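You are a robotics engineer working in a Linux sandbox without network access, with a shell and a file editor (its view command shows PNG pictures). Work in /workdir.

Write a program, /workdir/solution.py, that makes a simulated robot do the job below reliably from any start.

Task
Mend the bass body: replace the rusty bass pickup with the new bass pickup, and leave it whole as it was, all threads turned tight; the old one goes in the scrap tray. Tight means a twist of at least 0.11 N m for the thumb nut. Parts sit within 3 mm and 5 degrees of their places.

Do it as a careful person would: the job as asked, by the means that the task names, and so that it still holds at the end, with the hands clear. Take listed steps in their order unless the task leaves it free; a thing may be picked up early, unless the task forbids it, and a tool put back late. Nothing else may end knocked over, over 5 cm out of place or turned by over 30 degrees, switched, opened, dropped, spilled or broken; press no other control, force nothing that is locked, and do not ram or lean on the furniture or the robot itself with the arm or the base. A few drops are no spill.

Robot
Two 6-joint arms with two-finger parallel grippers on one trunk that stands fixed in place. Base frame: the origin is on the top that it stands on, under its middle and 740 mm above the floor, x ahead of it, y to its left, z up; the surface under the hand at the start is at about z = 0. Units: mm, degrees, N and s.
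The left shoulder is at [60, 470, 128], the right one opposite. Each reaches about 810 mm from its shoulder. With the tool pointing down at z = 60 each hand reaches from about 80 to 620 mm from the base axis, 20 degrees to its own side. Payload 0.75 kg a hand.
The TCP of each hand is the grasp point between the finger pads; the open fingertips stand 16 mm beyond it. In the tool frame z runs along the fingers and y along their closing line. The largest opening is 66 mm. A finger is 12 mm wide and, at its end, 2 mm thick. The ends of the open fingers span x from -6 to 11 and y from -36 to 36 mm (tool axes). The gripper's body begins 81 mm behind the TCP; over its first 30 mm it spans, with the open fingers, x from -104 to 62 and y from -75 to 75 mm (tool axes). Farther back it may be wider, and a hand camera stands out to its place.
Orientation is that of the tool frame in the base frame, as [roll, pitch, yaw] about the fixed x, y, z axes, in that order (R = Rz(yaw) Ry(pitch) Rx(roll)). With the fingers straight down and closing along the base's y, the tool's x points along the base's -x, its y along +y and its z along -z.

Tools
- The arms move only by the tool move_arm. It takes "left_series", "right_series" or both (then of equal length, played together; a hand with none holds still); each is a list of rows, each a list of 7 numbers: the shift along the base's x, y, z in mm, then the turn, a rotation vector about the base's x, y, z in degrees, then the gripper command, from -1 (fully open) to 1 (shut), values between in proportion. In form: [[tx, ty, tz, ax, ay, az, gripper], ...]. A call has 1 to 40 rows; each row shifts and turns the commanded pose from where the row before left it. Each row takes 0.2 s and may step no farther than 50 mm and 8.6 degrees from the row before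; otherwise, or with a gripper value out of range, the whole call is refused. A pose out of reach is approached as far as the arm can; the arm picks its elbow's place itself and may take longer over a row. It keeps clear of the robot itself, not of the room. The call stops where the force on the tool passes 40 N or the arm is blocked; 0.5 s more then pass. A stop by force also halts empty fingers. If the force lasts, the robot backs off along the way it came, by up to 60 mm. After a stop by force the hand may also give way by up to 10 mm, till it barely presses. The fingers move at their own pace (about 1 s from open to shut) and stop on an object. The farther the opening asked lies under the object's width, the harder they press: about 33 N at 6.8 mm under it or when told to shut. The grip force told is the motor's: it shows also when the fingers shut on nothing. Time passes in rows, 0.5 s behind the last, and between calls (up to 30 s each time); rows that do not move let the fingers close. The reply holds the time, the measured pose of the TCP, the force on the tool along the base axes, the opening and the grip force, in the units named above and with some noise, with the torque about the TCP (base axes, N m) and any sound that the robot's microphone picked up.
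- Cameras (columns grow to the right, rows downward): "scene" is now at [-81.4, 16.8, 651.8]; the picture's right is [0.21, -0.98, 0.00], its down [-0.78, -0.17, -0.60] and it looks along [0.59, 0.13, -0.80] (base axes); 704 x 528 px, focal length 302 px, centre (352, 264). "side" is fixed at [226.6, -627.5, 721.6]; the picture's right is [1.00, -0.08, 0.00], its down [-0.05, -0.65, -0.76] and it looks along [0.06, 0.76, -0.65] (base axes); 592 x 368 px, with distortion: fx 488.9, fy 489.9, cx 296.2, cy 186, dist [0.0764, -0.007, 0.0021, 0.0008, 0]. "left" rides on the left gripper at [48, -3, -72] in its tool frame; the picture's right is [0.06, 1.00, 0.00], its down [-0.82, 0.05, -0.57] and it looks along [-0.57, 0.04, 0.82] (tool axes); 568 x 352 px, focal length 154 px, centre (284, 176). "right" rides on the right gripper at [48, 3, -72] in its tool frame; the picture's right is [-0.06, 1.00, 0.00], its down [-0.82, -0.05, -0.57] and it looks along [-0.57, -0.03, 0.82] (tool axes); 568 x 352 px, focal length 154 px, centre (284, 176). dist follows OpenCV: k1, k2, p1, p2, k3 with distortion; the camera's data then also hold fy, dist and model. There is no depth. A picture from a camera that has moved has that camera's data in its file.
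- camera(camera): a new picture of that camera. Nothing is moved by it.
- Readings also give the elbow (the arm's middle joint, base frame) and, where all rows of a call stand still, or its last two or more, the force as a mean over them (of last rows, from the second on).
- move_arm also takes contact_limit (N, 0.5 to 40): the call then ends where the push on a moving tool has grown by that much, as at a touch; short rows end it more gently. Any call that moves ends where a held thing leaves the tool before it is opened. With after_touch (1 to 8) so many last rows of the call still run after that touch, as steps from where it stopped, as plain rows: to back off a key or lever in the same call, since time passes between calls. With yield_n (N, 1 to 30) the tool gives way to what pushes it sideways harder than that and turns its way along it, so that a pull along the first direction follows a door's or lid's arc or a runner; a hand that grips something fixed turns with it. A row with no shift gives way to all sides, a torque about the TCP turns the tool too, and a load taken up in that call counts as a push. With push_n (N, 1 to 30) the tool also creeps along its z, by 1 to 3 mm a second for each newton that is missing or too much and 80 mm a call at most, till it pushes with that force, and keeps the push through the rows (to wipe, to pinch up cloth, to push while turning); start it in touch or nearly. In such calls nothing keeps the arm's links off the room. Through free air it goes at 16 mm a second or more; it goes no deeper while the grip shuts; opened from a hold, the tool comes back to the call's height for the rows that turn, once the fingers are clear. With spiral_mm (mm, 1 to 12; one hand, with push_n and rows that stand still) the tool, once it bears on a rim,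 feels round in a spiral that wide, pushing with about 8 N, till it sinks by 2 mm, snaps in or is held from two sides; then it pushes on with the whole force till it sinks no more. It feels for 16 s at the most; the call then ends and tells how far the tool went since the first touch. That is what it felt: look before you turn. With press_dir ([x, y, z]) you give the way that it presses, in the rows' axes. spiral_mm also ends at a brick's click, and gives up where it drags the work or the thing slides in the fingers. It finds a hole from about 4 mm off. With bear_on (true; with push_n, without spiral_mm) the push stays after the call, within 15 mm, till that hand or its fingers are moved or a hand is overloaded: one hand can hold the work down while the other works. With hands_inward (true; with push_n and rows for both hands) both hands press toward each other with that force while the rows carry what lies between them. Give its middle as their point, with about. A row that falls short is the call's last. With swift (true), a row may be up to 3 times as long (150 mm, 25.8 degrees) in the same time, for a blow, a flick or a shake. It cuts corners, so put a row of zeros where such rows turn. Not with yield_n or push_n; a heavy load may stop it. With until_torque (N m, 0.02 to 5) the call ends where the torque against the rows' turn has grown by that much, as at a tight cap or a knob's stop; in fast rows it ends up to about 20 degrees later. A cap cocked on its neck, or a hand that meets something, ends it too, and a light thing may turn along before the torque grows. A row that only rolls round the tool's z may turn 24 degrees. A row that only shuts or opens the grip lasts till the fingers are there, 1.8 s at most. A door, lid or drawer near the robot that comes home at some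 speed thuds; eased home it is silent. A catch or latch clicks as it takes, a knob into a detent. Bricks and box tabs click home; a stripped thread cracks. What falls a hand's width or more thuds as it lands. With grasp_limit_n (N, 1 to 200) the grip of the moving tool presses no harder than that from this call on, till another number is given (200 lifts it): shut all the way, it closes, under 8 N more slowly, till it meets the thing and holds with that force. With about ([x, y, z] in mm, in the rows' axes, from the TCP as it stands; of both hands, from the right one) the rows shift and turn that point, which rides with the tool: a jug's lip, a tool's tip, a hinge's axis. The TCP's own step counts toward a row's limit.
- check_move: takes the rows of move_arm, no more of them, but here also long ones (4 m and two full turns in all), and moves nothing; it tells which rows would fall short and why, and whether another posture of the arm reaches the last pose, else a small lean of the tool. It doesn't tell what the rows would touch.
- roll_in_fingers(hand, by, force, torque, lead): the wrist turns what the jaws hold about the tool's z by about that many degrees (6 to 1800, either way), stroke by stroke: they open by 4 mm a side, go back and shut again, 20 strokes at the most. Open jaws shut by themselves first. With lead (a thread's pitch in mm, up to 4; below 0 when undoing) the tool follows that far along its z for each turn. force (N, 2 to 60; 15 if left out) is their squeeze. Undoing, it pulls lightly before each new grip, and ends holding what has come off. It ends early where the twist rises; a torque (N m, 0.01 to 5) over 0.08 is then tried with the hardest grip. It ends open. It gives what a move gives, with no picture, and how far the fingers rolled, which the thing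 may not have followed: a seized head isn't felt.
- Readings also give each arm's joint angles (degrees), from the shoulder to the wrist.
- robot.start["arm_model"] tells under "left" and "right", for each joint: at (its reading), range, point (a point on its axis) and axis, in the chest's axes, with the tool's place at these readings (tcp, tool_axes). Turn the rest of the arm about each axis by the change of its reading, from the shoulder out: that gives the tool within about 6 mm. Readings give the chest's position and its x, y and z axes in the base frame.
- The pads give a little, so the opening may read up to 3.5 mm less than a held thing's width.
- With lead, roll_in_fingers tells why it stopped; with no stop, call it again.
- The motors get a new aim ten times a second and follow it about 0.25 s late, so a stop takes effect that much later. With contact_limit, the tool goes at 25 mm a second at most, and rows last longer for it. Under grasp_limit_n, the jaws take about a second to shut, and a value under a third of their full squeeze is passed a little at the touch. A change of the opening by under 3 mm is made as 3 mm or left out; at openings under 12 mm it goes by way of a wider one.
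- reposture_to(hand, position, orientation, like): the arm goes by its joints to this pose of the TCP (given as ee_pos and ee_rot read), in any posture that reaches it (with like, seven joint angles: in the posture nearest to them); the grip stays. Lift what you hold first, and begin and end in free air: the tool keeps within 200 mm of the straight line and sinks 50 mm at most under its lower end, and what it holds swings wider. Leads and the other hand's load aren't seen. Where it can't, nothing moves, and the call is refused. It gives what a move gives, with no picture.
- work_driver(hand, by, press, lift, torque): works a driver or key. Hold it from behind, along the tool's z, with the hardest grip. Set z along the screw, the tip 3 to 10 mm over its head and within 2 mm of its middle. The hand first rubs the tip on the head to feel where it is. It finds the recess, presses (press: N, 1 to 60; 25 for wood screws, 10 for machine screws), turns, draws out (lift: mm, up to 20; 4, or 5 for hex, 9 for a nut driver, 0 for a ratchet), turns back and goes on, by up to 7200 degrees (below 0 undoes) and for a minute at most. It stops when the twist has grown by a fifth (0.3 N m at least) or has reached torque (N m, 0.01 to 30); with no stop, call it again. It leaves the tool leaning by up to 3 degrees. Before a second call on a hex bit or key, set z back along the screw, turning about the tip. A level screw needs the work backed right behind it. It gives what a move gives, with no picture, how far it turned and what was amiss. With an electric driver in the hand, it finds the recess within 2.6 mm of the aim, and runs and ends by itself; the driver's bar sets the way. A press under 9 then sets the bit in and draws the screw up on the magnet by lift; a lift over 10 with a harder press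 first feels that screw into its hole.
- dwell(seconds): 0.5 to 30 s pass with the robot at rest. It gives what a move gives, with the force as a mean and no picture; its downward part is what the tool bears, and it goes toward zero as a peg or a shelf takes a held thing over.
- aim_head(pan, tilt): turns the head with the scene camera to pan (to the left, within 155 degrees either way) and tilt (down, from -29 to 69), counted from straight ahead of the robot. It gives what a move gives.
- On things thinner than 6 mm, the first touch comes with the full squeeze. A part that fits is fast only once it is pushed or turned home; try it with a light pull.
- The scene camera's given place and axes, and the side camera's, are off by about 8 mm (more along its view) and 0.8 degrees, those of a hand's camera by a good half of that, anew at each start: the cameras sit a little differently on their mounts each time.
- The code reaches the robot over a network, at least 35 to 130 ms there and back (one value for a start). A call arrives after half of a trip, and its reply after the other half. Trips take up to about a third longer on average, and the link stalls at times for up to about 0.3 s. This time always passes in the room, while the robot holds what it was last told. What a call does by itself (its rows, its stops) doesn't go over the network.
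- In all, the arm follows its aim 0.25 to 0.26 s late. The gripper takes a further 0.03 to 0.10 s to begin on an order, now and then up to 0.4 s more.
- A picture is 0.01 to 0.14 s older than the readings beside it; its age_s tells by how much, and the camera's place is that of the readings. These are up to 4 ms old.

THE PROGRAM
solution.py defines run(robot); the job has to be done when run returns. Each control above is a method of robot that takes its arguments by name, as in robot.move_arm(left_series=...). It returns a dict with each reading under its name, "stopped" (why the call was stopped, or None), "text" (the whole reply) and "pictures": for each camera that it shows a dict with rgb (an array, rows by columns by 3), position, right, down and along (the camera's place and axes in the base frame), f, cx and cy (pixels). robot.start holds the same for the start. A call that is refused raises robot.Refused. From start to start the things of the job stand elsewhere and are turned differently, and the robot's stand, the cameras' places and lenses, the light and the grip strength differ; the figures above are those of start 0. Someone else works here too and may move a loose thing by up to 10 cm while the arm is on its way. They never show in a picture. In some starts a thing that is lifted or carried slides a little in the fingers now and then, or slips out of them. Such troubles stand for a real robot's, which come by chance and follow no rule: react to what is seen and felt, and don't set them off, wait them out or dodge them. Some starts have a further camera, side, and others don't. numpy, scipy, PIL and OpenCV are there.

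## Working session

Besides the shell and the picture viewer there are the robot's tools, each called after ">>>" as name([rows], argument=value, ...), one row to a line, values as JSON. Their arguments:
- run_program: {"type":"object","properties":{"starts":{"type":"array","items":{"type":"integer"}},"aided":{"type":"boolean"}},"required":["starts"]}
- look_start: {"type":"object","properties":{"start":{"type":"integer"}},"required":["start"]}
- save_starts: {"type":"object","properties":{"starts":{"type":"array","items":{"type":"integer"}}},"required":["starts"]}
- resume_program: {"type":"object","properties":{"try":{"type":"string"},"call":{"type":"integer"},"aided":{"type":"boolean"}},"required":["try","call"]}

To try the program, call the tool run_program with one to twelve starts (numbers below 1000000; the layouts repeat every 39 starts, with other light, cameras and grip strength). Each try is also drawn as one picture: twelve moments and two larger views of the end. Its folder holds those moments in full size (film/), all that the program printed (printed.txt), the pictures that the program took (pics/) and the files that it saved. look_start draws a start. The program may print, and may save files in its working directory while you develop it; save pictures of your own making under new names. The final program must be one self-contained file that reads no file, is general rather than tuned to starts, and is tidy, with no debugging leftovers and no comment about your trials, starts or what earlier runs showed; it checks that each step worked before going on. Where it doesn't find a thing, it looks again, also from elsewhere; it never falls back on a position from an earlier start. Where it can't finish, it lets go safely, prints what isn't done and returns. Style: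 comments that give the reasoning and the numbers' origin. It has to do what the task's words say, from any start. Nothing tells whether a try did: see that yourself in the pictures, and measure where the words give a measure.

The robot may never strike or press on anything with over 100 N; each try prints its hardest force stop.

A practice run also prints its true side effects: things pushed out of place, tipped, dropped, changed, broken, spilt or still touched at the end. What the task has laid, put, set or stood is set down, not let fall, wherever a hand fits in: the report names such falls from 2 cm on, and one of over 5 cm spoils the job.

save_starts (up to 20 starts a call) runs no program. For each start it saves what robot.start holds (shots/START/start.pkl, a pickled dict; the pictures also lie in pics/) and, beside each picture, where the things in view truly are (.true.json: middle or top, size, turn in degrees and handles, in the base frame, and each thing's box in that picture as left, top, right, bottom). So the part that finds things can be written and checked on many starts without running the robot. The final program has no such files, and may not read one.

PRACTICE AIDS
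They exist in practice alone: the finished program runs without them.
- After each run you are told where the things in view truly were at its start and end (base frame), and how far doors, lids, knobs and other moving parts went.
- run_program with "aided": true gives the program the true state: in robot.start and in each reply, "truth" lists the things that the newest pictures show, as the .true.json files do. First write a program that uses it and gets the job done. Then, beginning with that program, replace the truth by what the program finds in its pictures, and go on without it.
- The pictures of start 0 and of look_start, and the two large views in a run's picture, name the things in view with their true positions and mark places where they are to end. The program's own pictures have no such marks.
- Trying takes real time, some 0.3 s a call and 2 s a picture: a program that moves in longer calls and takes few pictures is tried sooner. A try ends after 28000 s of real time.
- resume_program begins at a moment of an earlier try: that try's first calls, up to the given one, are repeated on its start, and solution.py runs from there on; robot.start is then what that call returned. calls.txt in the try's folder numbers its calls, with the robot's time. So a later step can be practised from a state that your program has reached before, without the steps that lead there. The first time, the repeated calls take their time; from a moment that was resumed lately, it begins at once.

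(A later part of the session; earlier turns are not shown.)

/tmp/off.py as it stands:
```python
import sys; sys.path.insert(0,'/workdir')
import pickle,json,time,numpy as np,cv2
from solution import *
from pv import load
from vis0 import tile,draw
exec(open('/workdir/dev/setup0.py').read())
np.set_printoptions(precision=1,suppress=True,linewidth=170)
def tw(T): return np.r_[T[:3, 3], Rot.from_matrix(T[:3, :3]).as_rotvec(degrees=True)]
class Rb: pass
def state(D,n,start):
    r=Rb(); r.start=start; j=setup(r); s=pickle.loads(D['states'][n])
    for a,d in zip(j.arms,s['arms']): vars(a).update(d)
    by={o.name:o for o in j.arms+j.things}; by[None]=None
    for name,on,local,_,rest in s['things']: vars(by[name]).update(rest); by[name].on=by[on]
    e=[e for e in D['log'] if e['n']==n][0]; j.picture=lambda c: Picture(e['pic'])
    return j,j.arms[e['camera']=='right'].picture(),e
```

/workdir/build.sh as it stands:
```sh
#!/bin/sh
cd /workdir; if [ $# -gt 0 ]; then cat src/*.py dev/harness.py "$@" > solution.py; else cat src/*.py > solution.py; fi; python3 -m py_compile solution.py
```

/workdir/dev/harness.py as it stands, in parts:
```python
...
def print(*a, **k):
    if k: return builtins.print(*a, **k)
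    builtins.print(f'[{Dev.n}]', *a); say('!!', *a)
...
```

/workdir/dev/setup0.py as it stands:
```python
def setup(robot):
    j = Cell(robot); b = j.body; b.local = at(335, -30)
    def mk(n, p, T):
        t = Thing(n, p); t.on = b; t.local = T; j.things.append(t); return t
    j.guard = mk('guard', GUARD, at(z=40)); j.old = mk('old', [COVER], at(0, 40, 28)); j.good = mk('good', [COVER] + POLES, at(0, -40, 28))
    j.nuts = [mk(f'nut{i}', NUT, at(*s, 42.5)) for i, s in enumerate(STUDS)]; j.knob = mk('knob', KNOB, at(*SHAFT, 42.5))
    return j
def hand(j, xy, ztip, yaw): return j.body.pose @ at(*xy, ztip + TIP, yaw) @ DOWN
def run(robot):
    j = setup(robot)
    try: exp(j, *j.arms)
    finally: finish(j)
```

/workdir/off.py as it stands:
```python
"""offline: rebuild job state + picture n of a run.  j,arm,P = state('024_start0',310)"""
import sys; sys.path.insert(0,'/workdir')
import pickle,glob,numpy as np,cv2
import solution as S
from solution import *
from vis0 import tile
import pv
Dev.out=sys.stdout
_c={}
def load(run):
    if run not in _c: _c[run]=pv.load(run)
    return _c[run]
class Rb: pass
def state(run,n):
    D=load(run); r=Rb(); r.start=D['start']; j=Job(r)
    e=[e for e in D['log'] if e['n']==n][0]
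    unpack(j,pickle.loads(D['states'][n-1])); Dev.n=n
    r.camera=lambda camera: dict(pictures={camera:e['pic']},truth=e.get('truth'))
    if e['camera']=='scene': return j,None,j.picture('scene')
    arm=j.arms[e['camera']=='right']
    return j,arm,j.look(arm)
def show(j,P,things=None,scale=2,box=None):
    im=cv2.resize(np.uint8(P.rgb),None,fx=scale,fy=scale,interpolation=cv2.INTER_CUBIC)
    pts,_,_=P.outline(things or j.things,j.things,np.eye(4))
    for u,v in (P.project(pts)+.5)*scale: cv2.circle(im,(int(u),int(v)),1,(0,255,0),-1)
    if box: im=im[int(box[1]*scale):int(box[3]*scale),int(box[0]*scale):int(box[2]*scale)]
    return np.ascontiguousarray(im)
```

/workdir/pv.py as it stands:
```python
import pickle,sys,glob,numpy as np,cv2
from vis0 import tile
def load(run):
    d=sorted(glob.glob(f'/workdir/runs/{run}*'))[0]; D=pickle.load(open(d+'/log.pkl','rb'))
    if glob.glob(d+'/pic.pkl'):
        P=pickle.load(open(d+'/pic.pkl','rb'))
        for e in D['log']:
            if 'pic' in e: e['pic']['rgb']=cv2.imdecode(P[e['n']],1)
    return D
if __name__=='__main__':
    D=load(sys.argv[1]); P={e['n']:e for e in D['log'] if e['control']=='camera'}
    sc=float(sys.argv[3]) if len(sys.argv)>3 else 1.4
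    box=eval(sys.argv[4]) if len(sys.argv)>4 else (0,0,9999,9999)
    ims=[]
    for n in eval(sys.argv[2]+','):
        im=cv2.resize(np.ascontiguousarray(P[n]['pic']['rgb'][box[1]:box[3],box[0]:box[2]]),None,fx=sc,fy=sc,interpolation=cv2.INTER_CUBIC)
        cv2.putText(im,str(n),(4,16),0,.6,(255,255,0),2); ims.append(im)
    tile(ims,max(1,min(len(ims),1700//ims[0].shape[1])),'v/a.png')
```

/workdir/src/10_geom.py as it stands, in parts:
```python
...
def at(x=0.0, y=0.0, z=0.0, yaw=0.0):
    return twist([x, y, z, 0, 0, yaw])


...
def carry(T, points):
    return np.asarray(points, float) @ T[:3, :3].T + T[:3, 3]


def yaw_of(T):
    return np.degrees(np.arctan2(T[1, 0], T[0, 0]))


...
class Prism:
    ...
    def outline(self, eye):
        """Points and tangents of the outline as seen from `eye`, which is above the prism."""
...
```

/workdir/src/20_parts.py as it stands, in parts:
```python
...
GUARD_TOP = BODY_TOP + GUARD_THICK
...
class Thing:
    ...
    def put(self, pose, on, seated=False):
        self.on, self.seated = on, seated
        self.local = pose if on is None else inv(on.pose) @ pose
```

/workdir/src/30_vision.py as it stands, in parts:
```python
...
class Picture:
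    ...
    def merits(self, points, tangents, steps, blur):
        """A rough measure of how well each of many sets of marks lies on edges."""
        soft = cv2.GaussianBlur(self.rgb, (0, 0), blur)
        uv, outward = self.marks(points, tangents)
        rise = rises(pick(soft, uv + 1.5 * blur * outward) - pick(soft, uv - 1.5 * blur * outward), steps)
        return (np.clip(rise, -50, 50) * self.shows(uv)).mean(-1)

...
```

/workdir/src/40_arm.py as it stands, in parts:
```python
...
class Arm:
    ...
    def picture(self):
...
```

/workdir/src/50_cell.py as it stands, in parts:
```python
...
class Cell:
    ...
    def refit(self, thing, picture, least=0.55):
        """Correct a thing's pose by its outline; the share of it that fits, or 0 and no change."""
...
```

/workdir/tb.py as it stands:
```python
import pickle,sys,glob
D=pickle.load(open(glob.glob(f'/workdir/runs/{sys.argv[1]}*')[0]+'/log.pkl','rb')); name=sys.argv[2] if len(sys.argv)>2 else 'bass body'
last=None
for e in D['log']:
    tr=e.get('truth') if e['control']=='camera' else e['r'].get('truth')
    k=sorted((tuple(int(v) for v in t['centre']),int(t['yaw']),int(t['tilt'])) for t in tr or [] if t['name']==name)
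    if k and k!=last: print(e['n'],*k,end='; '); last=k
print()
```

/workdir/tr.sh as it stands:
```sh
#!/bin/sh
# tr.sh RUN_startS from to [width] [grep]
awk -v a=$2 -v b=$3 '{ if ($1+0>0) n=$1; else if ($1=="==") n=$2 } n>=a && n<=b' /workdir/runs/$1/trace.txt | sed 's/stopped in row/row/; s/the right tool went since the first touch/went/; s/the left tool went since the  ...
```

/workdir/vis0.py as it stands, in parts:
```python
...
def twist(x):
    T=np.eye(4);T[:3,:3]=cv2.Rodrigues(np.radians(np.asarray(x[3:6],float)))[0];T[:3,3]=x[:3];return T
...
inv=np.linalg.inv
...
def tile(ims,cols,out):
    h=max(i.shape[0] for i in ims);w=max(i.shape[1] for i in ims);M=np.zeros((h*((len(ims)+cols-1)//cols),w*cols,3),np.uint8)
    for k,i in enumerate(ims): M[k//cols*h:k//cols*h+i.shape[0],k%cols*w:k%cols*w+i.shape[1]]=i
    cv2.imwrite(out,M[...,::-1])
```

```bash
cd /workdir && python3 - <<'E'
import json,glob,collections
import numpy as np
for s in range(39):
    th={}
    for f in glob.glob(f'shots/{s}/pics/*.true.json'):
        d=json.load(open(f))
        for t in (d if isinstance(d,list) else d.get('things',d)):
            th[t['name']]=t
    out=[]
    for n,t in th.items():
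        if any(k in n for k in ('thumb','volume','pickguard','rusty','bass pickup')) and 'new' not in n: continue
        c=np.round(t['centre'][:2]).astype(int).tolist()
        if 'body' in n: out.append(f"B{c}y{t['yaw']:.0f}".replace(' ',''))
        elif 'new' in n: out.append(f"N{c}".replace(' ',''))
        elif 'scrap' in n: out.append(f"T{c}".replace(' ',''))
        else: out.append(n+f"{c}{np.round(t['size']).astype(int).tolist()}".replace(' ',''))
    print(s,' '.join(sorted(out)))
E
./tr.sh 034_start30 330 386 170; python3 tb.py 034_start30 "new bass pickup"
```

```text
0 B[336,-22]y-90 T[145,277] bushing nut[275,-330][22,22,16] parts board[295,-305][104,184,19] string nut[365,-305][6,43,11] string retainer[321,-275][16,16,19]
1 B[336,-23]y-90 B[607,2]y-89 T[488,313] bushing nut[225,-275][22,22,16] parts board[295,-305][104,184,19] string nut[365,-305][6,43,11] string retainer[321,-275][16,16,19]
2 B[336,-22]y-90 T[131,279] bushing nut[275,-330][22,22,16] parts board[295,-305][104,184,19] string nut[365,-305][6,43,11] string retainer[321,-275][16,16,19]
3 B[336,-23]y-90 B[606,-59]y-99 T[355,260] bushing nut[225,-275][22,22,16] label feeder[306,620][120,118,75] shipping label[280,620][92,114,0] string retainer[321,-275][16,16,19]
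4 B[336,-23]y-90 B[611,-18]y-84 T[340,282] bushing nut[225,-275][22,22,16] parts board[295,-305][104,184,19] string nut[365,-305][6,43,11] string retainer[321,-275][16,16,19]
5 B[336,-23]y-90 B[616,72]y-91 T[404,305] bushing nut[225,-275][22,22,16] parts board[295,-305][104,184,19] string nut[365,-305][6,43,11] string retainer[321,-275][16,16,19]
6 B[336,-23]y-90 B[589,20]y-87 T[188,317] bushing nut[225,-275][22,22,16] parts board[295,-305][104,184,19] string nut[365,-305][6,43,11] string retainer[321,-275][16,16,19]
7 B[336,-23]y-90 B[603,-102]y-88 T[246,251] bushing nut[225,-275][22,22,16] parts board[295,-305][104,184,19] string nut[365,-305][6,43,11] string retainer[321,-275][16,16,19]
8 B[336,-23]y-90 B[605,-64]y-82 T[329,302] bushing nut[225,-275][22,22,16] parts board[295,-305][104,184,19] string nut[365,-305][6,43,11] string retainer[321,-275][16,16,19]
9 B[336,-23]y-90 B[588,-136]y-87 T[214,296] bushing nut[225,-275][22,22,16] parts board[295,-305][104,184,19] string nut[365,-305][6,43,11] string retainer[321,-275][16,16,19]
330   look [] UNSURE
330   cand scrap tray [408 272 0 128]
330   refit scrap tray [0.2 -1.7 3.6 -0.3 0.1 3.1] 52/60 
330   refit scrap tray [] 8/53 FAILED
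330   refit scrap tray [1.0 -0.9 0.8 0.0 0.1 0.1] 46/52 
330   cand rusty pickup [405 248 4 68]
== 330 (5, new_in
331 L travel.go [20.0 18.9 142.4|-1.4 2.5 -0.7] F[-3 6 -1] g48.9 
332 R places_to_look.overview *[-248.3 -208.7 88.6|0.0 -0.4 -0.3] F[0 -0 -1] g11.1 
333   cand new pickup [481 275 4 135] [533 223 0 135] [221 523 0 172]
334 L travel.go [149.4 313.7 92.4|-0.1 0.1 0.5] F[4 -2 0] g48.9 
335   look [] UNSURE
335   cand new pickup
336 L travel.go [206.6 252.4 94.2|-0.3 -0.1 -0.2] F[-6 4 -1] g48.9 
337   look [] UNSURE
337   cand new pickup
338 L travel.go [-89.0 316.4 176.6|0.1 -0.1 -0.1] F[2 -2 1] g48.9 
339 R places_to_look.overview *[-248.3 -208.5 88.9|0.0 -0.5 -0.4] F[-1 1 -1] g11.1 
340   cand new pickup [321 491 0 142]
341 L travel.go [-11.7 519.2 85.4|1.4 0.3 0.3] F[-3 0 -1] g48.9 
342   look [] UNSURE
342   cand new pickup [327 484 0 142]
342   refit new pickup [0.6 0.4 0.1 0.6 0.3 -1.7] 112/121 
343 L take.go [-12.8 514.9 38.0|0.2 -0.7 -39.2] F[0 -0 0] g48.9 
344   look [] UNSURE
344   refit new pickup [] 5/121 FAILED
!! the new pickup is no longer where it was seen; trying again
345 L back_off.jaws [-13.3 514.8 37.8|0.3 -0.7 -39.2] F[-0 0 1] g59.1 
346 L rise_to.go [-13.3 514.2 87.7|0.2 -0.8 -39.1] F[-0 0 -3] g59.1 
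347 L travel.go [2.5 516.6 93.3|0.6 0.0 0.2] F[-2 -1 -1] g48.9 
348   look [] UNSURE
348   cand new pickup
348   refit new pickup [] 3/119 FAILED
349 L travel.go [24.2 22.8 148.8|-2.0 3.3 0.0] F[-4 7 -2] g48.9 
350 R places_to_look.overview *[-248.3 -208.7 88.8|0.0 -0.6 -0.4] F[0 1 -1] g11.1 
351   cand new pickup
352 L travel.go [-89.5 316.2 176.2|-0.4 0.6 0.0] F[2 -3 2] g48.9 
353 R places_to_look.overview *[-248.3 -208.6 88.8|0.0 -0.6 -0.4] F[1 -0 -0] g11.1 
354   cand new pickup [236 520 0 142]
355 L travel.go [-90.1 548.8 94.8|-0.6 -0.2 0.2] F[0 1 1] g48.9 
356   look [] UNSURE
356   cand new pickup [244 513 0 142]
356   refit new pickup [-0.4 1.0 -0.6 0.8 0.2 -2.3] 112/122 
356   refit new pickup [] 2/95 FAILED
357 L take.go [-100.6 543.6 34.2|1.3 -0.6 -39.9] F[0 1 2] g48.9 
358   look [] UNSURE
358   refit new pickup [-0.2 -0.7 1.5 -1.4 -0.3 0.0] 113/121 
359 L take.go [-101.6 545.3 19.6|0.5 0.5 -37.2] F[-9 -3 14] M0.29 g47.5 
360   look [] UNSURE
360   refit new pickup [-0.3 0.1 0.4 -0.4 0.4 0.1] 110/121 
361 L take.settle [-101.8 544.6 15.9|-0.4 0.9 -38.6] F[-6 -2 7] M0.29 g48.1 
362 L take.settle [-101.7 544.8 15.9|-0.5 1.0 -38.6] F[-10 -1 1] M0.43 g47.8 
363 L take.settle [-102.0 544.6 15.3|0.9 1.1 -38.0] F[-18 -3 12] M0.65 g47.2 
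364 L take.settle [-99.7 542.6 15.9|0.5 1.3 -39.4] F[-12 -4 -1] M0.43 g47.5 
365 L take.settle [-99.1 542.5 16.0|0.5 1.5 -39.6] F[-16 -10 2] M0.55 g46.7 
366 L take.settle [-97.4 543.4 17.1|0.4 1.5 -40.2] F[-14 -7 0] M0.56 g47.0 
367 L take.settle [-97.1 543.7 17.2|0.3 1.4 -40.2] F[-13 -8 -0] M0.47 g47.0 
368 L take.settle [-97.1 544.2 17.3|0.4 1.2 -40.1] F[-10 -9 -3] M0.35 g47.0 
369 L take.settle [-96.9 544.4 17.4|0.4 1.2 -40.1] F[-10 -8 -1] M0.37 g47.0 
370 L take.settle [-96.3 544.9 17.3|0.2 1.1 -40.0] F[-8 -9 1] M0.32 g47.0 
371 L take.settle [-96.4 545.3 17.4|0.2 1.0 -40.0] F[-7 -9 -2] M0.32 g47.0 
372 L take.settle [-96.5 545.3 17.4|0.3 0.9 -40.0] F[-8 -9 -3] M0.26 g47.2 
373 L take.jaws [-93.2 551.2 19.1|-0.4 0.2 -41.4] F[-1 -0 -0] g33.2 
!! DROP new pickup at -88 557 59
375 L rise_to.go *[-88.1 556.9 59.5|-0.7 0.1 -40.2] F[0 0 -1] g0.0 
!! the new pickup slipped out of the fingers; trying again
376 L back_off.jaws [-88.5 557.5 77.6|-1.4 -0.8 -41.9] F[0 0 -1] g32.1 
377 L rise_to.go [-86.7 558.4 88.3|-2.3 -1.0 -41.9] F[0 -1 -3] g32.1 
378 L travel.go [-72.6 555.7 92.9|-0.5 0.8 -0.5] F[-2 -0 -1] g48.9 
379   look [] UNSURE
379   cand new pickup [260 531 0 142]
379   refit new pickup [-0.9 -0.5 -0.3 0.7 0.2 1.9] 98/123 
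379   refit new pickup [6.4 4.7 -0.3 0.7 0.1 4.7] 98/123 
380 L take.go [-75.0 554.6 62.1|-0.5 0.5 -23.9] F[2 -2 1] M-0.1 g48.9 stops so far: 1, the hardest at 44 N | row 8: the force on the tool passed its limit at 44 N (the re
!! the left arm row 8: the force on the tool passed its limit at 44 N (the readings are from after the stop); the commanded pose is now the measured one; trying again
381 L back_off.jaws [-78.0 550.8 62.3|0.4 1.0 -22.4] F[-5 -8 4] M0.15 g57.0 stops so far: 1, the hardest at 44 N
382 L rise_to.go [-79.4 553.4 87.5|0.5 0.4 -21.1] F[-1 -0 -3] g58.6 stops so far: 1, the hardest at 44 N
383 L travel.go [-67.6 561.5 91.3|0.2 0.5 -0.3] F[-2 -1 -0] g48.6 stops so far: 1, the hardest at 44 N
384   look [] UNSURE
384   cand new pickup [258 530 0 142]
384   refit new pickup [0.2 0.2 -0.4 0.0 0.6 1.9] 97/119 
384   refit new pickup [-0.5 -0.4 -0.1 -0.6 0.4 0.1] 112/134 
385 L take.go [-71.1 563.5 76.2|-0.9 0.2 -15.8] F[-9 -4 26] M0.2 g47.2 stops so far: 2, the hardest at 63 N | row 6: the force on the tool passed its limit at 63 N (the r
!! the left arm row 6: the force on the tool passed its limit at 63 N (the readings are from after the stop); the commanded pose is now the measured one; trying again
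386 L back_off.jaws [-71.0 561.4 76.3|-0.5 -0.3 -14.5] F[-2 -2 2] g57.2 stops so far: 2, the hardest at 63 N
Traceback (most recent call last):
  File "<stdin>", line 12, in <module>
KeyError: 'centre'
```

```bash
cd /workdir && python3 - <<'E'
import json,glob,collections
import numpy as np
allnames=collections.Counter()
for s in range(39):
    th={}
    for f in glob.glob(f'shots/{s}/pics/*.true.json'):
        d=json.load(open(f))
        for t in (d if isinstance(d,list) else d.get('things',d)):
            if 'centre' not in t: continue
            th[t['name'],tuple(np.round(t['centre']))]=t
    out=[]
    for (n,_),t in th.items():
        allnames[n]+=1
        c=np.round(t['centre'][:2]).astype(int).tolist()
        if 'bass pickup' in n and t['centre'][2]<30: out.append(f"N{c}y{t['yaw']:.0f}".replace(' ',''))
        elif any(k in n for k in ('thumb','volume','pickguard','rusty','bass pickup','bushing','string','shipping')): continue
        elif 'body' in n: out.append(f"B{c}".replace(' ','')) if c[0]<500 else out.append(f"b{c}".replace(' ',''))
        elif 'scrap' in n: out.append(f"T{c}".replace(' ',''))
        elif 'parts board' in n: out.append(f"P{c}".replace(' ',''))
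        else: out.append(n+f"{c}{np.round(t['size']).astype(int).tolist()}".replace(' ',''))
    print(s,' '.join(sorted(out)))
print(allnames)
E
python3 pv.py 034_start30 354,356,358,360,379,384 1.0
```

```text
0 B[336,-22] N[438,366]y-31 P[295,-305] T[145,277]
1 B[336,-23] N[257,386]y162 P[295,-305] T[488,313] b[607,2]
2 B[336,-22] N[293,237]y143 P[295,-305] T[131,279]
3 B[336,-23] N[223,424]y162 T[355,260] b[606,-59] label feeder[306,620][120,118,75]
4 B[336,-23] N[162,300]y73 P[295,-305] T[340,282] b[611,-18]
5 B[336,-23] N[228,304]y-163 P[295,-305] T[404,305] b[616,72]
6 B[336,-23] N[406,273]y-111 P[295,-305] T[188,317] b[589,20]
7 B[336,-23] N[219,382]y-68 P[295,-305] T[246,251] b[603,-102]
8 B[336,-23] N[200,219]y-176 P[295,-305] T[329,302] b[605,-64]
9 B[336,-23] N[510,256]y-66 P[295,-305] T[214,296] b[588,-136]
10 B[336,-22] N[370,257]y-65 P[295,-305] label feeder[306,620][120,118,75]
11 B[336,-23] N[504,231]y-27 P[295,-305] T[111,254] b[639,-65]
12 B[336,-23] N[178,282]y-64 P[295,-305] T[324,278] b[584,-129]
13 B[336,-23] N[407,406]y-35 P[295,-305] T[265,251] b[634,-77]
14 B[336,-23] N[331,364]y90 P[295,-305] T[272,254]
15 B[336,-23] N[404,418]y-46 P[295,-305] T[246,287] b[609,-33]
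16 B[336,-23] N[383,385]y44 P[295,-305] T[252,243] b[610,-49]
17 B[336,-23] N[382,230]y-153 P[295,-305] b[599,-21] truss rod cover[321,-329][34,22,8]
18 B[336,-23] N[104,248]y-78 P[295,-305] T[345,260] b[629,-39]
19 B[336,-23] N[228,375]y141 P[295,-305] T[354,297]
20 B[336,-23] N[422,293]y-40 P[295,-305] truss rod cover[321,-329][34,22,8]
21 B[336,-23] N[149,147]y1 P[295,-305] b[595,-107] truss rod cover[321,-329][34,22,8]
22 B[336,-23] N[483,333]y129 P[295,-305] T[156,279] b[582,56]
23 B[336,-23] N[208,253]y104 P[295,-305] T[415,261] truss rod cover[321,-329][34,22,8]
24 B[336,-23] N[165,311]y172 P[295,-305] T[320,252] b[586,-51]
25 N[365,475]y-165 P[295,-255] T[194,332] bass neck leaflet[619,-590][420,170,277] machine head[222,-528][30,72,53] truss rod cover[321,-278][34,22,8]
26 B[336,-23] N[149,323]y-111 T[472,292] b[627,-89]
27 B[336,-23] N[428,362]y92 P[295,-305] T[222,245] b[638,-72]
28 B[336,-23] N[430,223]y-70 P[295,-305] T[279,312] b[579,-128]
29 B[336,-23] N[291,420]y-43 T[308,269] b[593,-12]
30 B[336,-23] N[323,487]y-129 P[295,-305] T[403,273] b[601,-101]
31 B[336,-23] N[409,309]y-119 P[295,-305] T[177,236] b[603,14]
32 B[336,-23] N[395,246]y178 P[295,-305] T[287,271]
33 B[336,-22] N[348,282]y-39 P[295,-305] b[610,-114] truss rod cover[321,-328][34,22,8]
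34 B[336,-23] N[175,254]y162 P[295,-305] T[363,267]
35 B[336,-23] N[236,361]y-37 P[295,-305] T[422,281] b[602,-80]
36 B[336,-22] N[213,263]y167 P[295,-305] T[366,273]
37 B[336,-23] N[365,391]y-11 P[295,-305] T[362,245] b[594,-9]
38 B[336,-23] N[87,291]y33 T[393,408] b[589,-79] label feeder[306,620][120,118,75]
Counter({'bushing nut': 86, 'bass pickup': 78, 'thumb nut': 78, 'bass pickguard': 39, 'volume knob': 39, 'rusty bass pickup': 39, 'bass body': 38, 'string retainer': 38, 'string nut': 36, 'parts board': 35, 'scrap tray': 34, 'bass body leaflet': 28, 'shipping label': 6, 'truss rod cover': 6, 'label feeder': 3, 'machine head': 1, 'bass neck leaflet': 1})
```

View /workdir/v/a.png

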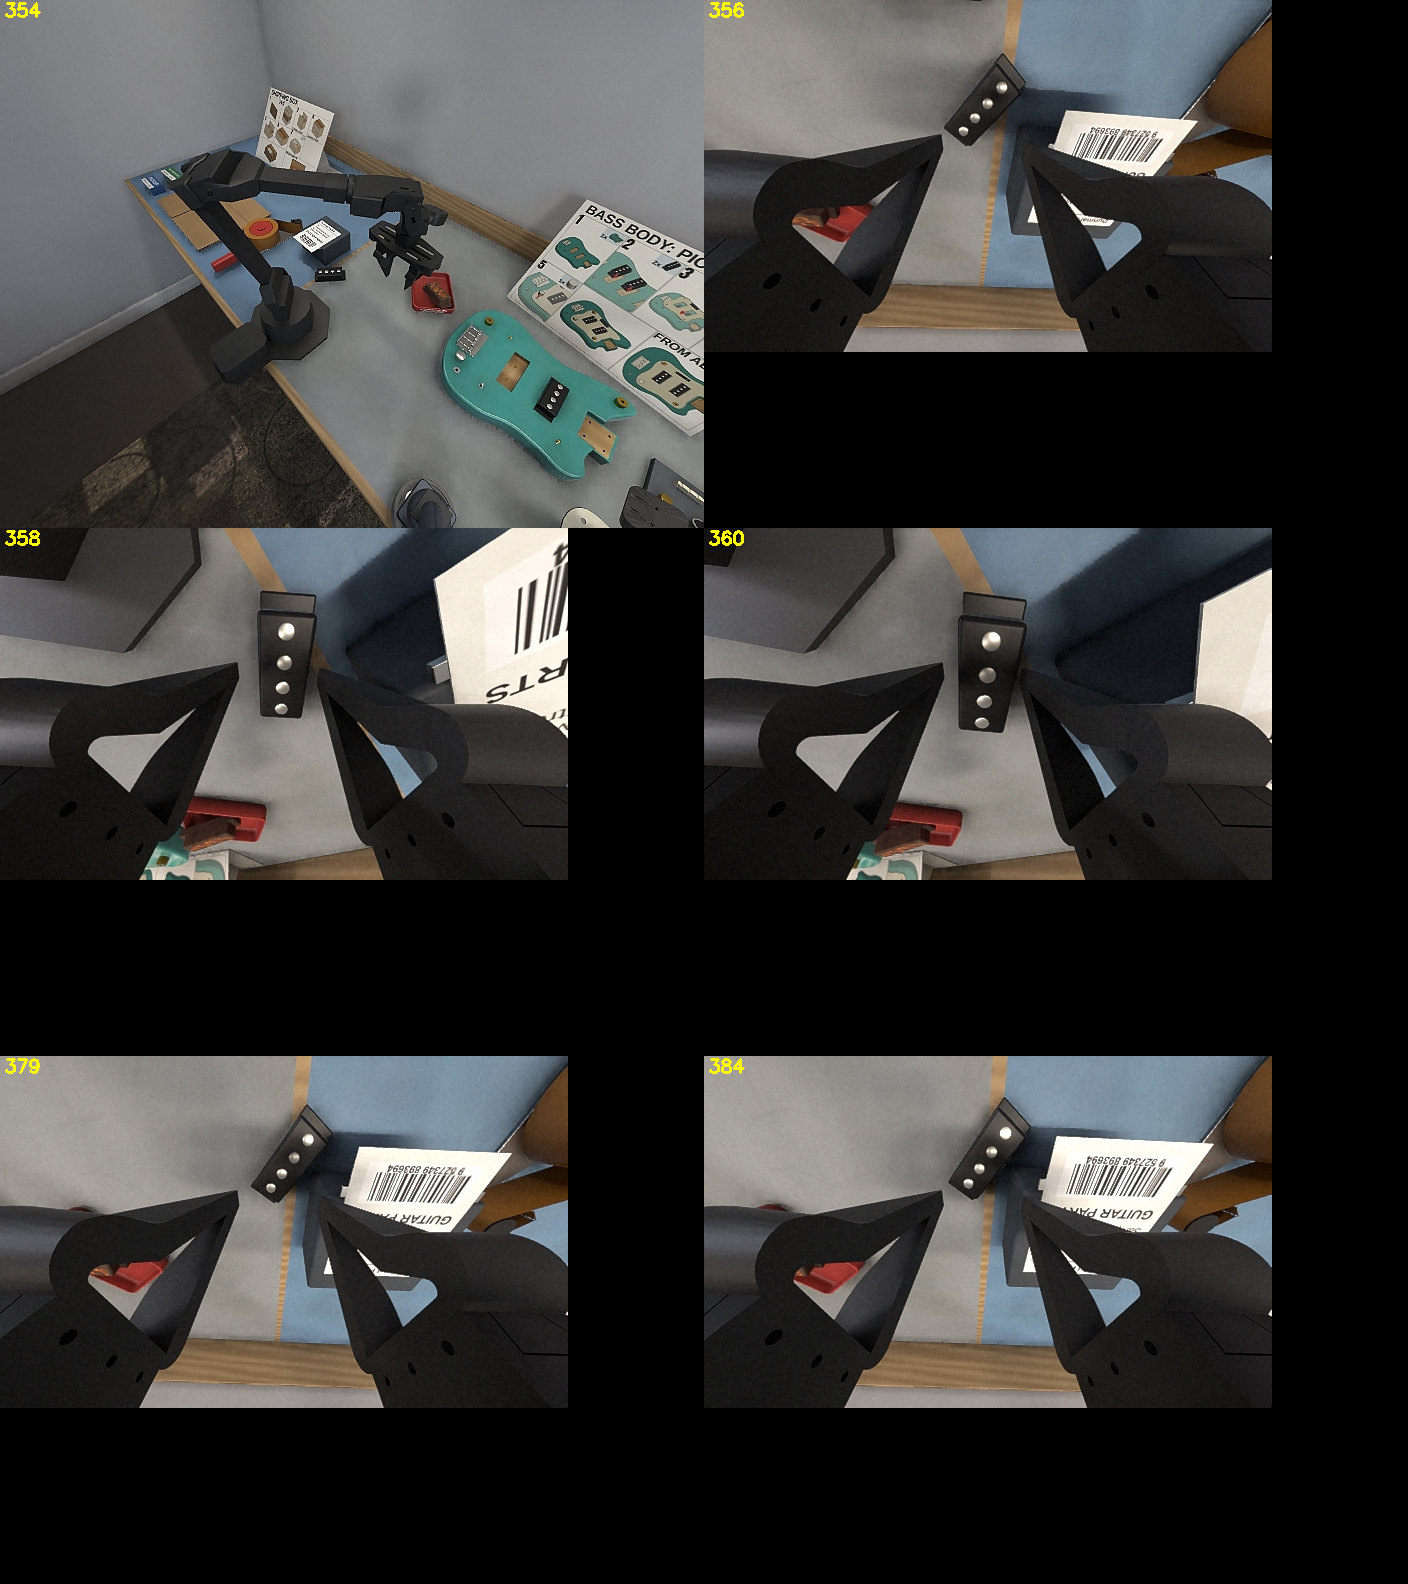

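```bash
cd /workdir && ./build.sh dev/none.py && python3 - <<'E'
import pickle,numpy as np
from scipy.spatial.transform import Rotation as Rot
np.set_printoptions(precision=2,suppress=True)
D=pickle.load(open('runs/034_start30/log.pkl','rb'))
for e in D['log']:
    if e['control']=='move_arm' and (e['n'] in (341,343,355,357,359,361,363,365,378,380,383,385,390,395,400,405)):
        r=e['r']; R=Rot.from_euler('xyz',r['left_ee_rot'],degrees=True).as_matrix()
        print(e['n'],np.array(r['left_ee_pos']),'F',np.array(r['left_ft_force'])@R,'M',np.array(r['left_wrist_torque'])@R, 'y',R[:,1])
E
for s in 26 30; do python3 tb.py 034_start$s "rusty bass pickup"; ./tr.sh 034_start$s 0 9999 130 "cand rusty|DROP rusty"; done; python3 tb.py 034_start31 "bass pickguard"; ./tr.sh 034_start31 0 9999 130 "pickguard" | tail -30
```

```text
341 [324.6 492.4  99.5] F [2.76 0.19 1.02] M [0.02 0.11 0.02] y [-0.01  1.    0.04]
343 [323.1 486.9  52.4] F [-0.2   0.06 -0.41] M [-0.04 -0.   -0.01] y [0.64 0.77 0.03]
355 [244.8 522.8 109. ] F [-0.5   0.93 -0.77] M [-0.    0.02  0.01] y [-0.01  1.    0.05]
357 [234.9 516.7  48.7] F [ 0.93  1.01 -1.43] M [ 0.09  0.02 -0.02] y [0.64 0.76 0.01]
359 [233.3 518.   34. ] F [  6.22  -7.87 -13.78] M [-0.84 -0.1  -0.32] y [0.61 0.79 0.  ]
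361 [232.7 517.1  30.2] F [ 3.06 -5.15 -7.35] M [-0.53 -0.04 -0.3 ] y [0.63 0.78 0.  ]
363 [232.9 517.3  29.7] F [ 12.26 -13.57 -10.95] M [-1.19 -0.34 -0.69] y [ 0.62  0.78 -0.01]
365 [235.6 515.3  30.3] F [  6.01 -17.68  -1.78] M [-0.9  -0.07 -0.58] y [ 0.64  0.77 -0.01]
378 [262.1 529.4 106.9] F [ 2.38 -0.43  1.13] M [-0.05 -0.01  0.01] y [0.   1.   0.03]
380 [259.7 527.7  76.2] F [-2.93 -0.73 -1.49] M [-0.08 -0.05  0.1 ] y [0.41 0.91 0.02]
383 [267.4 534.9 105.4] F [ 1.69 -0.71  0.53] M [ 0.03 -0.03  0.03] y [-0.    1.    0.03]
385 [263.5 536.5  90.3] F [  7.62  -5.65 -25.85] M [-0.57  0.24 -0.2 ] y [0.27 0.96 0.03]
390 [263.7 534.9  90.6] F [ 1.22 -1.58 -6.24] M [-0.19  0.03  0.01] y [0.25 0.97 0.04]
395 [266.2 534.8  90.3] F [ 1.51 -1.96 -5.93] M [-0.23  0.04 -0.01] y [0.24 0.97 0.04]
400 [263.9 535.5  90.6] F [ 1.05 -1.79 -5.75] M [-0.22  0.04 -0.01] y [0.26 0.96 0.04]
405 [264.2 534.9  90.3] F [ 0.91 -1.64 -5.54] M [-0.24  0.05  0.02] y [0.26 0.97 0.04]
1 ((335, 10, 42), -90, 0); 106 ((334, 10, 42), -90, 0); 318 ((334, 8, 47), -90, 22); 329 ((333, 9, 47), -90, 24); 330 ((333, 13, 47), -90, 28); 331 ((334, 17, 49), -92, 34); 333 ((334, 17, 49), -92, 33); 334 ((334, 17, 49), -93, 33); 341 ((335, 22, 53), -95, 31); 342 ((336, 39, 80), -95, 34); 343 ((335, 32, 86), -94, 32); 344 ((336, 29, 91), -94, 30); 345 ((334, 26, 95), -93, 29); 347 ((479, 263, 28), -160, 14); 
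310   cand rusty pickup
322   cand rusty pickup
324   cand rusty pickup [329 5 40 0] [333 -151 28 90] [315 -119 40 165]
!! DROP rusty pickup at 121 271 92
350   cand rusty pickup [485 258 4 112]
1 ((335, 10, 42), -90, 0); 76 ((334, 10, 42), -90, 0); 108 ((334, 11, 42), -90, 0); 199 ((334, 10, 42), -90, 0); 324 ((335, 10, 95), -90, 1); 325 ((335, 10, 96), -90, 0); 327 ((398, 251, 28), -24, 13); 
314   cand rusty pickup
!! DROP rusty pickup at 50 246 87
330   cand rusty pickup [405 248 4 68]
1 ((326, -40, 49), -90, 0); 14 ((325, -40, 49), -90, 0); 58 ((325, -39, 49), -90, 0); 116 ((325, -38, 49), -89, 0); 177 ((324, -39, 49), -89, 0); 229 ((324, -40, 49), -89, 0); 265 ((326, -38, 96), -89, 0); 267 ((76, -183, 9), -88, 0); 280 ((76, -183, 9), -89, 0); 281 ((77, -181, 94), -89, 0); 282 ((111, -101, 94), -69, 3); 286 ((111, -101, 94), -68, 3); 292 ((111, -100, 94), -68, 3); 298 ((112, -100, 93), -68, 3); 329 ((111, -100, 93), -68, 3); 360 ((112, -101, 93), -68, 3); 363 ((112, -101, 92), -68, 3); 367 ((122, -99, 93), -74, 5); 369 ((155, -59, 33), -90, 16); 
384   cand pickguard
384   refit pickguard [] 25/222 FAILED
386   cand pickguard
386   refit pickguard [] 0/0 FAILED
388   cand pickguard
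388   refit pickguard [] 26/187 FAILED
390   cand pickguard
390   refit pickguard [] 0/0 FAILED
392   cand pickguard
392   refit pickguard [] 11/83 FAILED
394   cand pickguard
394   refit pickguard [] 0/0 FAILED
396   cand pickguard
396   refit pickguard [] 0/0 FAILED
398   cand pickguard
398   refit pickguard [] 0/0 FAILED
400   cand pickguard
400   refit pickguard [] 15/115 FAILED
402   cand pickguard
402   refit pickguard [] 0/0 FAILED
404   cand pickguard
404   refit pickguard [] 0/0 FAILED
406   cand pickguard
406   refit pickguard [] 0/0 FAILED
408   cand pickguard
408   refit pickguard [] 0/0 FAILED
410   cand pickguard
410   refit pickguard [] 0/0 FAILED
<run_path>.Trouble: the pickguard is nowhere to be seen
!! Stopped: the pickguard is nowhere to be seen. Not done: put the pickguard back; screw a thumb nut tight; screw a thumb nut tigh
```

```bash
cd /workdir && ./tr.sh 034_start31 366 392 120 | cut -c1-120; python3 - <<'E'
from off import *
ims=[]
for run,n in (('034_start26',350),('034_start30',330),('034_start26',322),('034_start31',372),('034_start31',384),('034_start31',388)):
    D=load(run); c=[e for e in D['log'] if e['control']=='camera' and e['n']>=n][0]
    im=np.ascontiguousarray(c['pic']['rgb'][:352,:568]); cv2.putText(im,f"{run[-2:]} {c['n']}",(4,16),0,.6,(255,255,0),2); ims.append(im)
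tile(ims,3,'v/a.png')
E
```

```text
366 L travel.go [-70.4 310.7 186.4|-0.1 0.5 -0.8] F[1 -3 0] g61.3 
== 366 (6, guard_on
367 R rise_to.go *[-209.0 -39.9 84.0|-2.6 1.5 6.0] F[0 -1 -2] M0.28 g13.0 
!! DROP pickguard at -121 -5 87
369 R bring.go *[-121.4 -4.7 87.3|-1.7 -0.2 0.5] F[-0 0 0] g0.0 
!! the pickguard slipped out of the fingers; trying again
370 R back_off.jaws [-55.5 -8.2 94.4|-1.8 -0.3 90.3] F[-1 -1 -1] g32.0 
371 R travel.go [-107.8 -6.7 90.8|3.1 -0.7 -0.8] F[2 4 0] g27.0 
372   look [1.3 -1.7 0.0 -0.1 0.0 0.2] 149/204 
372   cand pickguard
372   refit pickguard [] 27/150 FAILED
373 R travel.go [-72.7 -247.5 179.4|-0.4 -0.9 -0.4] F[3 2 0] g27.0 
374 R places_to_look.overview [-72.8 -247.8 179.3|-0.4 -0.9 -0.4] F[2 2 -1] g27.0 
375   cand pickguard [178 -60 0 0]
376 R travel.go [-149.2 -36.3 93.7|0.4 0.6 -0.9] F[-1 -4 -0] g27.0 
377   look [-0.6 0.2 0.3 -0.1 0.1 0.0] 132/164 
377   cand pickguard
377   refit pickguard [] 32/193 FAILED
378 R travel.go [22.9 -14.6 141.8|-0.5 -0.5 0.2] F[-2 -3 -2] g27.0 
379 R places_to_look.overview [23.0 -14.6 141.8|-0.5 -0.5 0.2] F[-3 -3 -1] g27.0 
380   cand pickguard [178 -60 0 0]
381 R travel.go [-139.8 -37.9 94.8|0.4 0.5 -0.9] F[2 3 -0] g27.0 
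382   look [-0.4 1.3 0.6 -0.4 0.1 -0.3] 174/221 
382   cand pickguard
382   refit pickguard [] 35/180 FAILED
383 R travel.go [-157.3 30.8 94.9|0.1 -0.2 -1.1] F[-1 -4 -0] g27.0 
384   look [1.1 -3.5 -0.8 1.3 -0.2 1.0] 195/237 
384   cand pickguard
384   refit pickguard [] 25/222 FAILED
385 R travel.go [-0.4 36.2 97.2|-0.4 -0.4 -0.6] F[-2 -3 0] g27.0 
386   look [0.7 0.9 -0.1 -0.7 0.1 -0.6] 258/303 
386   cand pickguard
386   refit pickguard [] 0/0 FAILED
387 R travel.go [-152.2 -147.9 90.0|-0.1 0.4 -1.1] F[1 4 0] g27.0 
388   look [] 59/114 60/116 30/350 UNSURE
388   cand pickguard
388   refit pickguard [] 26/187 FAILED
389 R travel.go [-4.9 -135.8 92.1|-0.2 -0.4 -1.2] F[-3 -2 -0] g27.0 
390   look [-1.9 -0.6 0.2 -0.3 0.0 0.0] 274/339 
390   cand pickguard
390   refit pickguard [] 0/0 FAILED
391 R travel.go [-168.1 201.0 106.9|-2.6 -20.6 -1.0] F[-1 -5 -0] g27.0 
392   look [] UNSURE
392   cand pickguard
392   refit pickguard [] 11/83 FAILED
```

View /workdir/v/a.png

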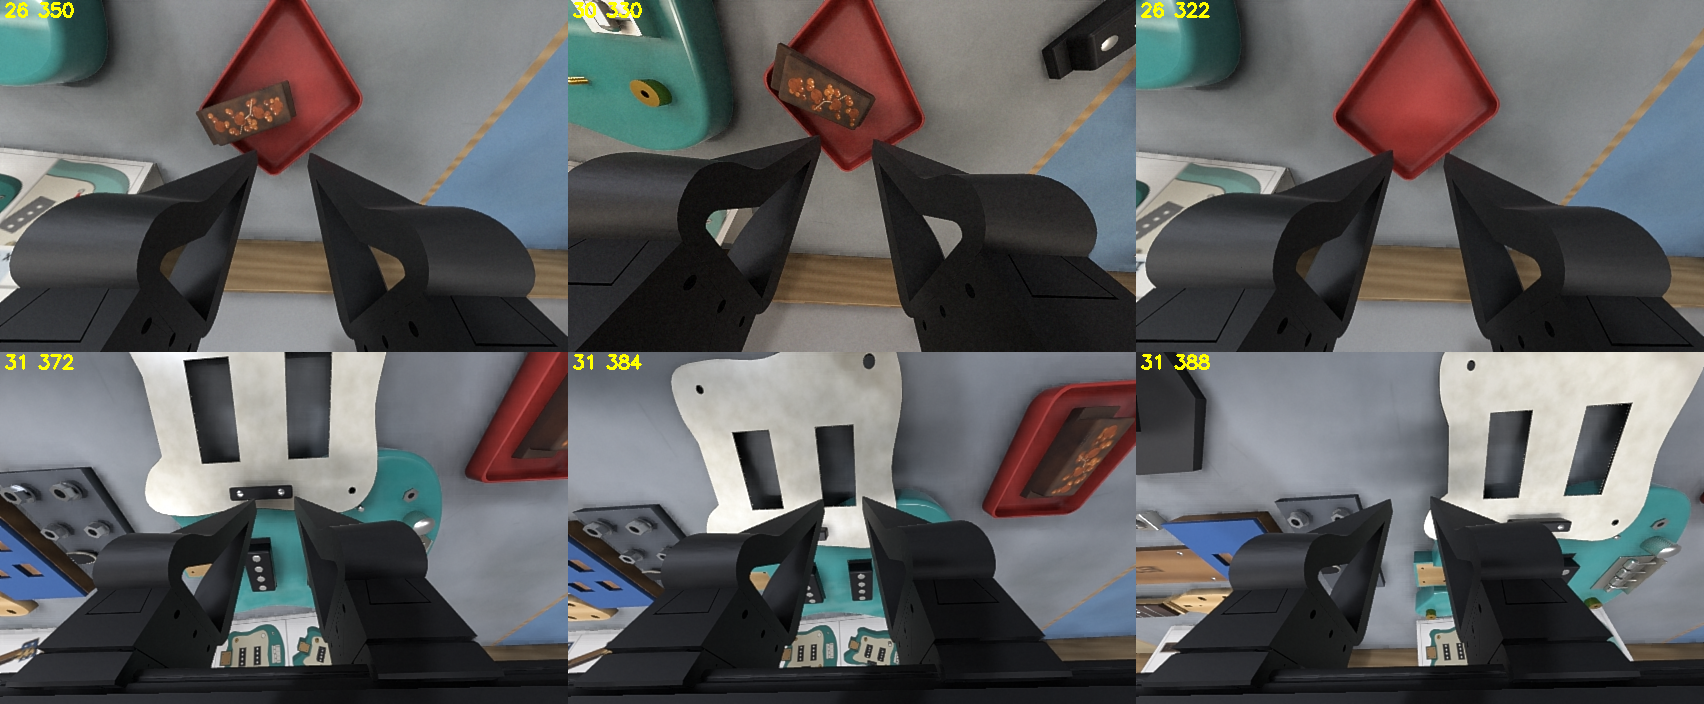

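```bash
cd /workdir && cp -r src old/src_d && cat > /tmp/t5.py <<'E'
import sys; sys.path.insert(0,'/workdir')
from off import *
import time,io
Dev.out=io.StringIO()
def askew(self, thing, picture):
    rng = np.random.default_rng(0)
    points, tangents, steps = picture.outline([thing], self.things, np.eye(4))
    if len(points)<30: return [thing.pose]
    pose = thing.pose
    points, tangents = carry(inv(pose), points), tangents @ pose[:3, :3]
    corners = np.pad(thing.prisms[0].corners, [(0, 0), (0, 1)])
    best = np.zeros((1, 6))
    for spread, blur in ((1, 5), (0.5, 4), (0.25, 3), (0.12, 2), (0.06, 1.5)):
        x = rng.choice(best, 3000) + spread * rng.normal(size=(3000, 6)) * [0.25*thing.sign.radius]*1 * [1,1,1,0,0,0] + spread * rng.normal(size=(3000, 6)) * [0,0,0,12,12,10]
        R = pose[:3, :3] @ Rot.from_rotvec(x[:, 3:], degrees=True).as_matrix()
        P = pose[:3,3] + x[:, :3]
        low = (R[:, 2] @ corners.T).min(1) + P[:, 2]
        P[:, 2] += np.clip(low, 0, GUARD_TOP) - low
        x[:, 2] = P[:, 2] - pose[2, 3]
        R = R.transpose(0, 2, 1)
        m = picture.merits(points @ R + P[:, None], tangents @ R, steps, blur)
        best = x[np.argsort(-m)[:20]]
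    T = pose @ twist([0,0,0,*best[0,3:]]); T[:3,3] += best[0,:3]
    return [T], m.max()
ims=[]
def truth(run,n,name):
    e=[e for e in load(run)['log'] if e['n']==n][0]
    return [(t['centre'],t['yaw'],t['tilt']) for t in e['truth'] if t['name']==name]
for run,n,key,pose in (('034_start26',350,'old',at(485,258,4,112)),('034_start30',330,'old',at(405,248,4,68)),('034_start26',324,'old',at(329,5,40,0)),
   ('034_start31',372,'guard',None),('034_start31',377,'guard',at(178,-60,0,0)),('034_start31',382,'guard',at(178,-60,0,0)),('034_start31',384,'guard',at(178,-60,0,0)),('034_start31',384,'guard',None),('034_start31',388,'guard',None)):
    j,arm,P=state(run,n); th=getattr(j,key)
    if pose is not None: th.put(pose,None)
    th.seated=False
    t0=time.time(); 
    for k in range(2):
        (T,),m=askew(j,th,P); th.put(T,None)
        f=j.refit(th,P,0.2); T=th.pose
        print(run,n,k,'m %.1f fit %.2f'%(m,f),fm(T[:3,3]),'tilt %.0f'%np.degrees(np.arccos(T[2,2])),'yaw %.0f'%yaw_of(T),truth(run,n,'rusty bass pickup' if key=='old' else 'bass pickguard'),'%.1fs'%(time.time()-t0))
    ims.append(show(j,P,[th],1))
tile(ims,3,'v/a.png')
E
python3 /tmp/t5.py
```

```text
[351] 034_start26 350 0 m 23.0 fit 0.36 489.6 252.9 24.6 tilt 39 yaw 99 [([479.0, 263.0, 28.0], -160.0, 14)] 0.4s
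[351] 034_start26 350 1 m 30.0 fit 0.00 481.5 238.1 33.5 tilt 62 yaw 117 [([479.0, 263.0, 28.0], -160.0, 14)] 0.9s
[331] 034_start30 330 0 m 23.1 fit 0.49 409.4 234.2 9.2 tilt 20 yaw 49 [([398.0, 251.0, 28.0], -24.0, 13)] 0.6s
[331] 034_start30 330 1 m 22.3 fit 0.48 407.7 242.1 26.5 tilt 28 yaw 54 [([398.0, 251.0, 28.0], -24.0, 13)] 1.1s
[325] 034_start26 324 0 m 26.5 fit 0.71 332.6 10.3 35.7 tilt 14 yaw -1 [([334.0, 8.0, 47.0], -90.0, 22)] 0.6s
[325] 034_start26 324 1 m 30.3 fit 0.79 333.5 11.8 34.2 tilt 20 yaw -0 [([334.0, 8.0, 47.0], -90.0, 22)] 1.0s
[373] 034_start31 372 0 m 32.5 fit 0.34 183.0 -48.3 32.6 tilt 20 yaw 0 [([155.0, -59.0, 33.0], -90.0, 16)] 1.2s
[373] 034_start31 372 1 m 44.1 fit 1.00 162.4 -48.1 27.0 tilt 16 yaw -1 [([155.0, -59.0, 33.0], -90.0, 16)] 3.2s
[378] 034_start31 377 0 m 42.7 fit 1.00 162.1 -48.3 27.3 tilt 16 yaw -1 [([155.0, -59.0, 33.0], -90.0, 16)] 1.8s
[378] 034_start31 377 1 m 49.9 fit 1.00 162.1 -48.3 27.3 tilt 16 yaw -1 [([155.0, -59.0, 33.0], -90.0, 16)] 3.9s
[383] 034_start31 382 0 m 46.6 fit 1.00 161.8 -47.2 27.9 tilt 16 yaw -1 [([155.0, -59.0, 33.0], -90.0, 16)] 1.6s
[383] 034_start31 382 1 m 50.0 fit 1.00 161.8 -47.2 27.9 tilt 16 yaw -1 [([155.0, -59.0, 33.0], -90.0, 16)] 3.5s
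[385] 034_start31 384 0 m 46.5 fit 1.00 162.8 -49.9 26.4 tilt 16 yaw -0 [([155.0, -59.0, 33.0], -90.0, 16)] 1.8s
[385] 034_start31 384 1 m 50.0 fit 1.00 162.8 -49.9 26.4 tilt 16 yaw -0 [([155.0, -59.0, 33.0], -90.0, 16)] 3.8s
[385] 034_start31 384 0 m 40.9 fit 1.00 162.8 -49.9 26.4 tilt 16 yaw -0 [([155.0, -59.0, 33.0], -90.0, 16)] 1.4s
[385] 034_start31 384 1 m 50.0 fit 1.00 162.8 -49.9 26.4 tilt 16 yaw -0 [([155.0, -59.0, 33.0], -90.0, 16)] 3.4s
[389] 034_start31 388 0 m 31.9 fit 1.00 164.7 -49.0 27.4 tilt 16 yaw -1 [([155.0, -59.0, 33.0], -90.0, 16)] 1.4s
[389] 034_start31 388 1 m 49.9 fit 1.00 164.7 -49.0 27.4 tilt 16 yaw -1 [([155.0, -59.0, 33.0], -90.0, 16)] 3.4s
```

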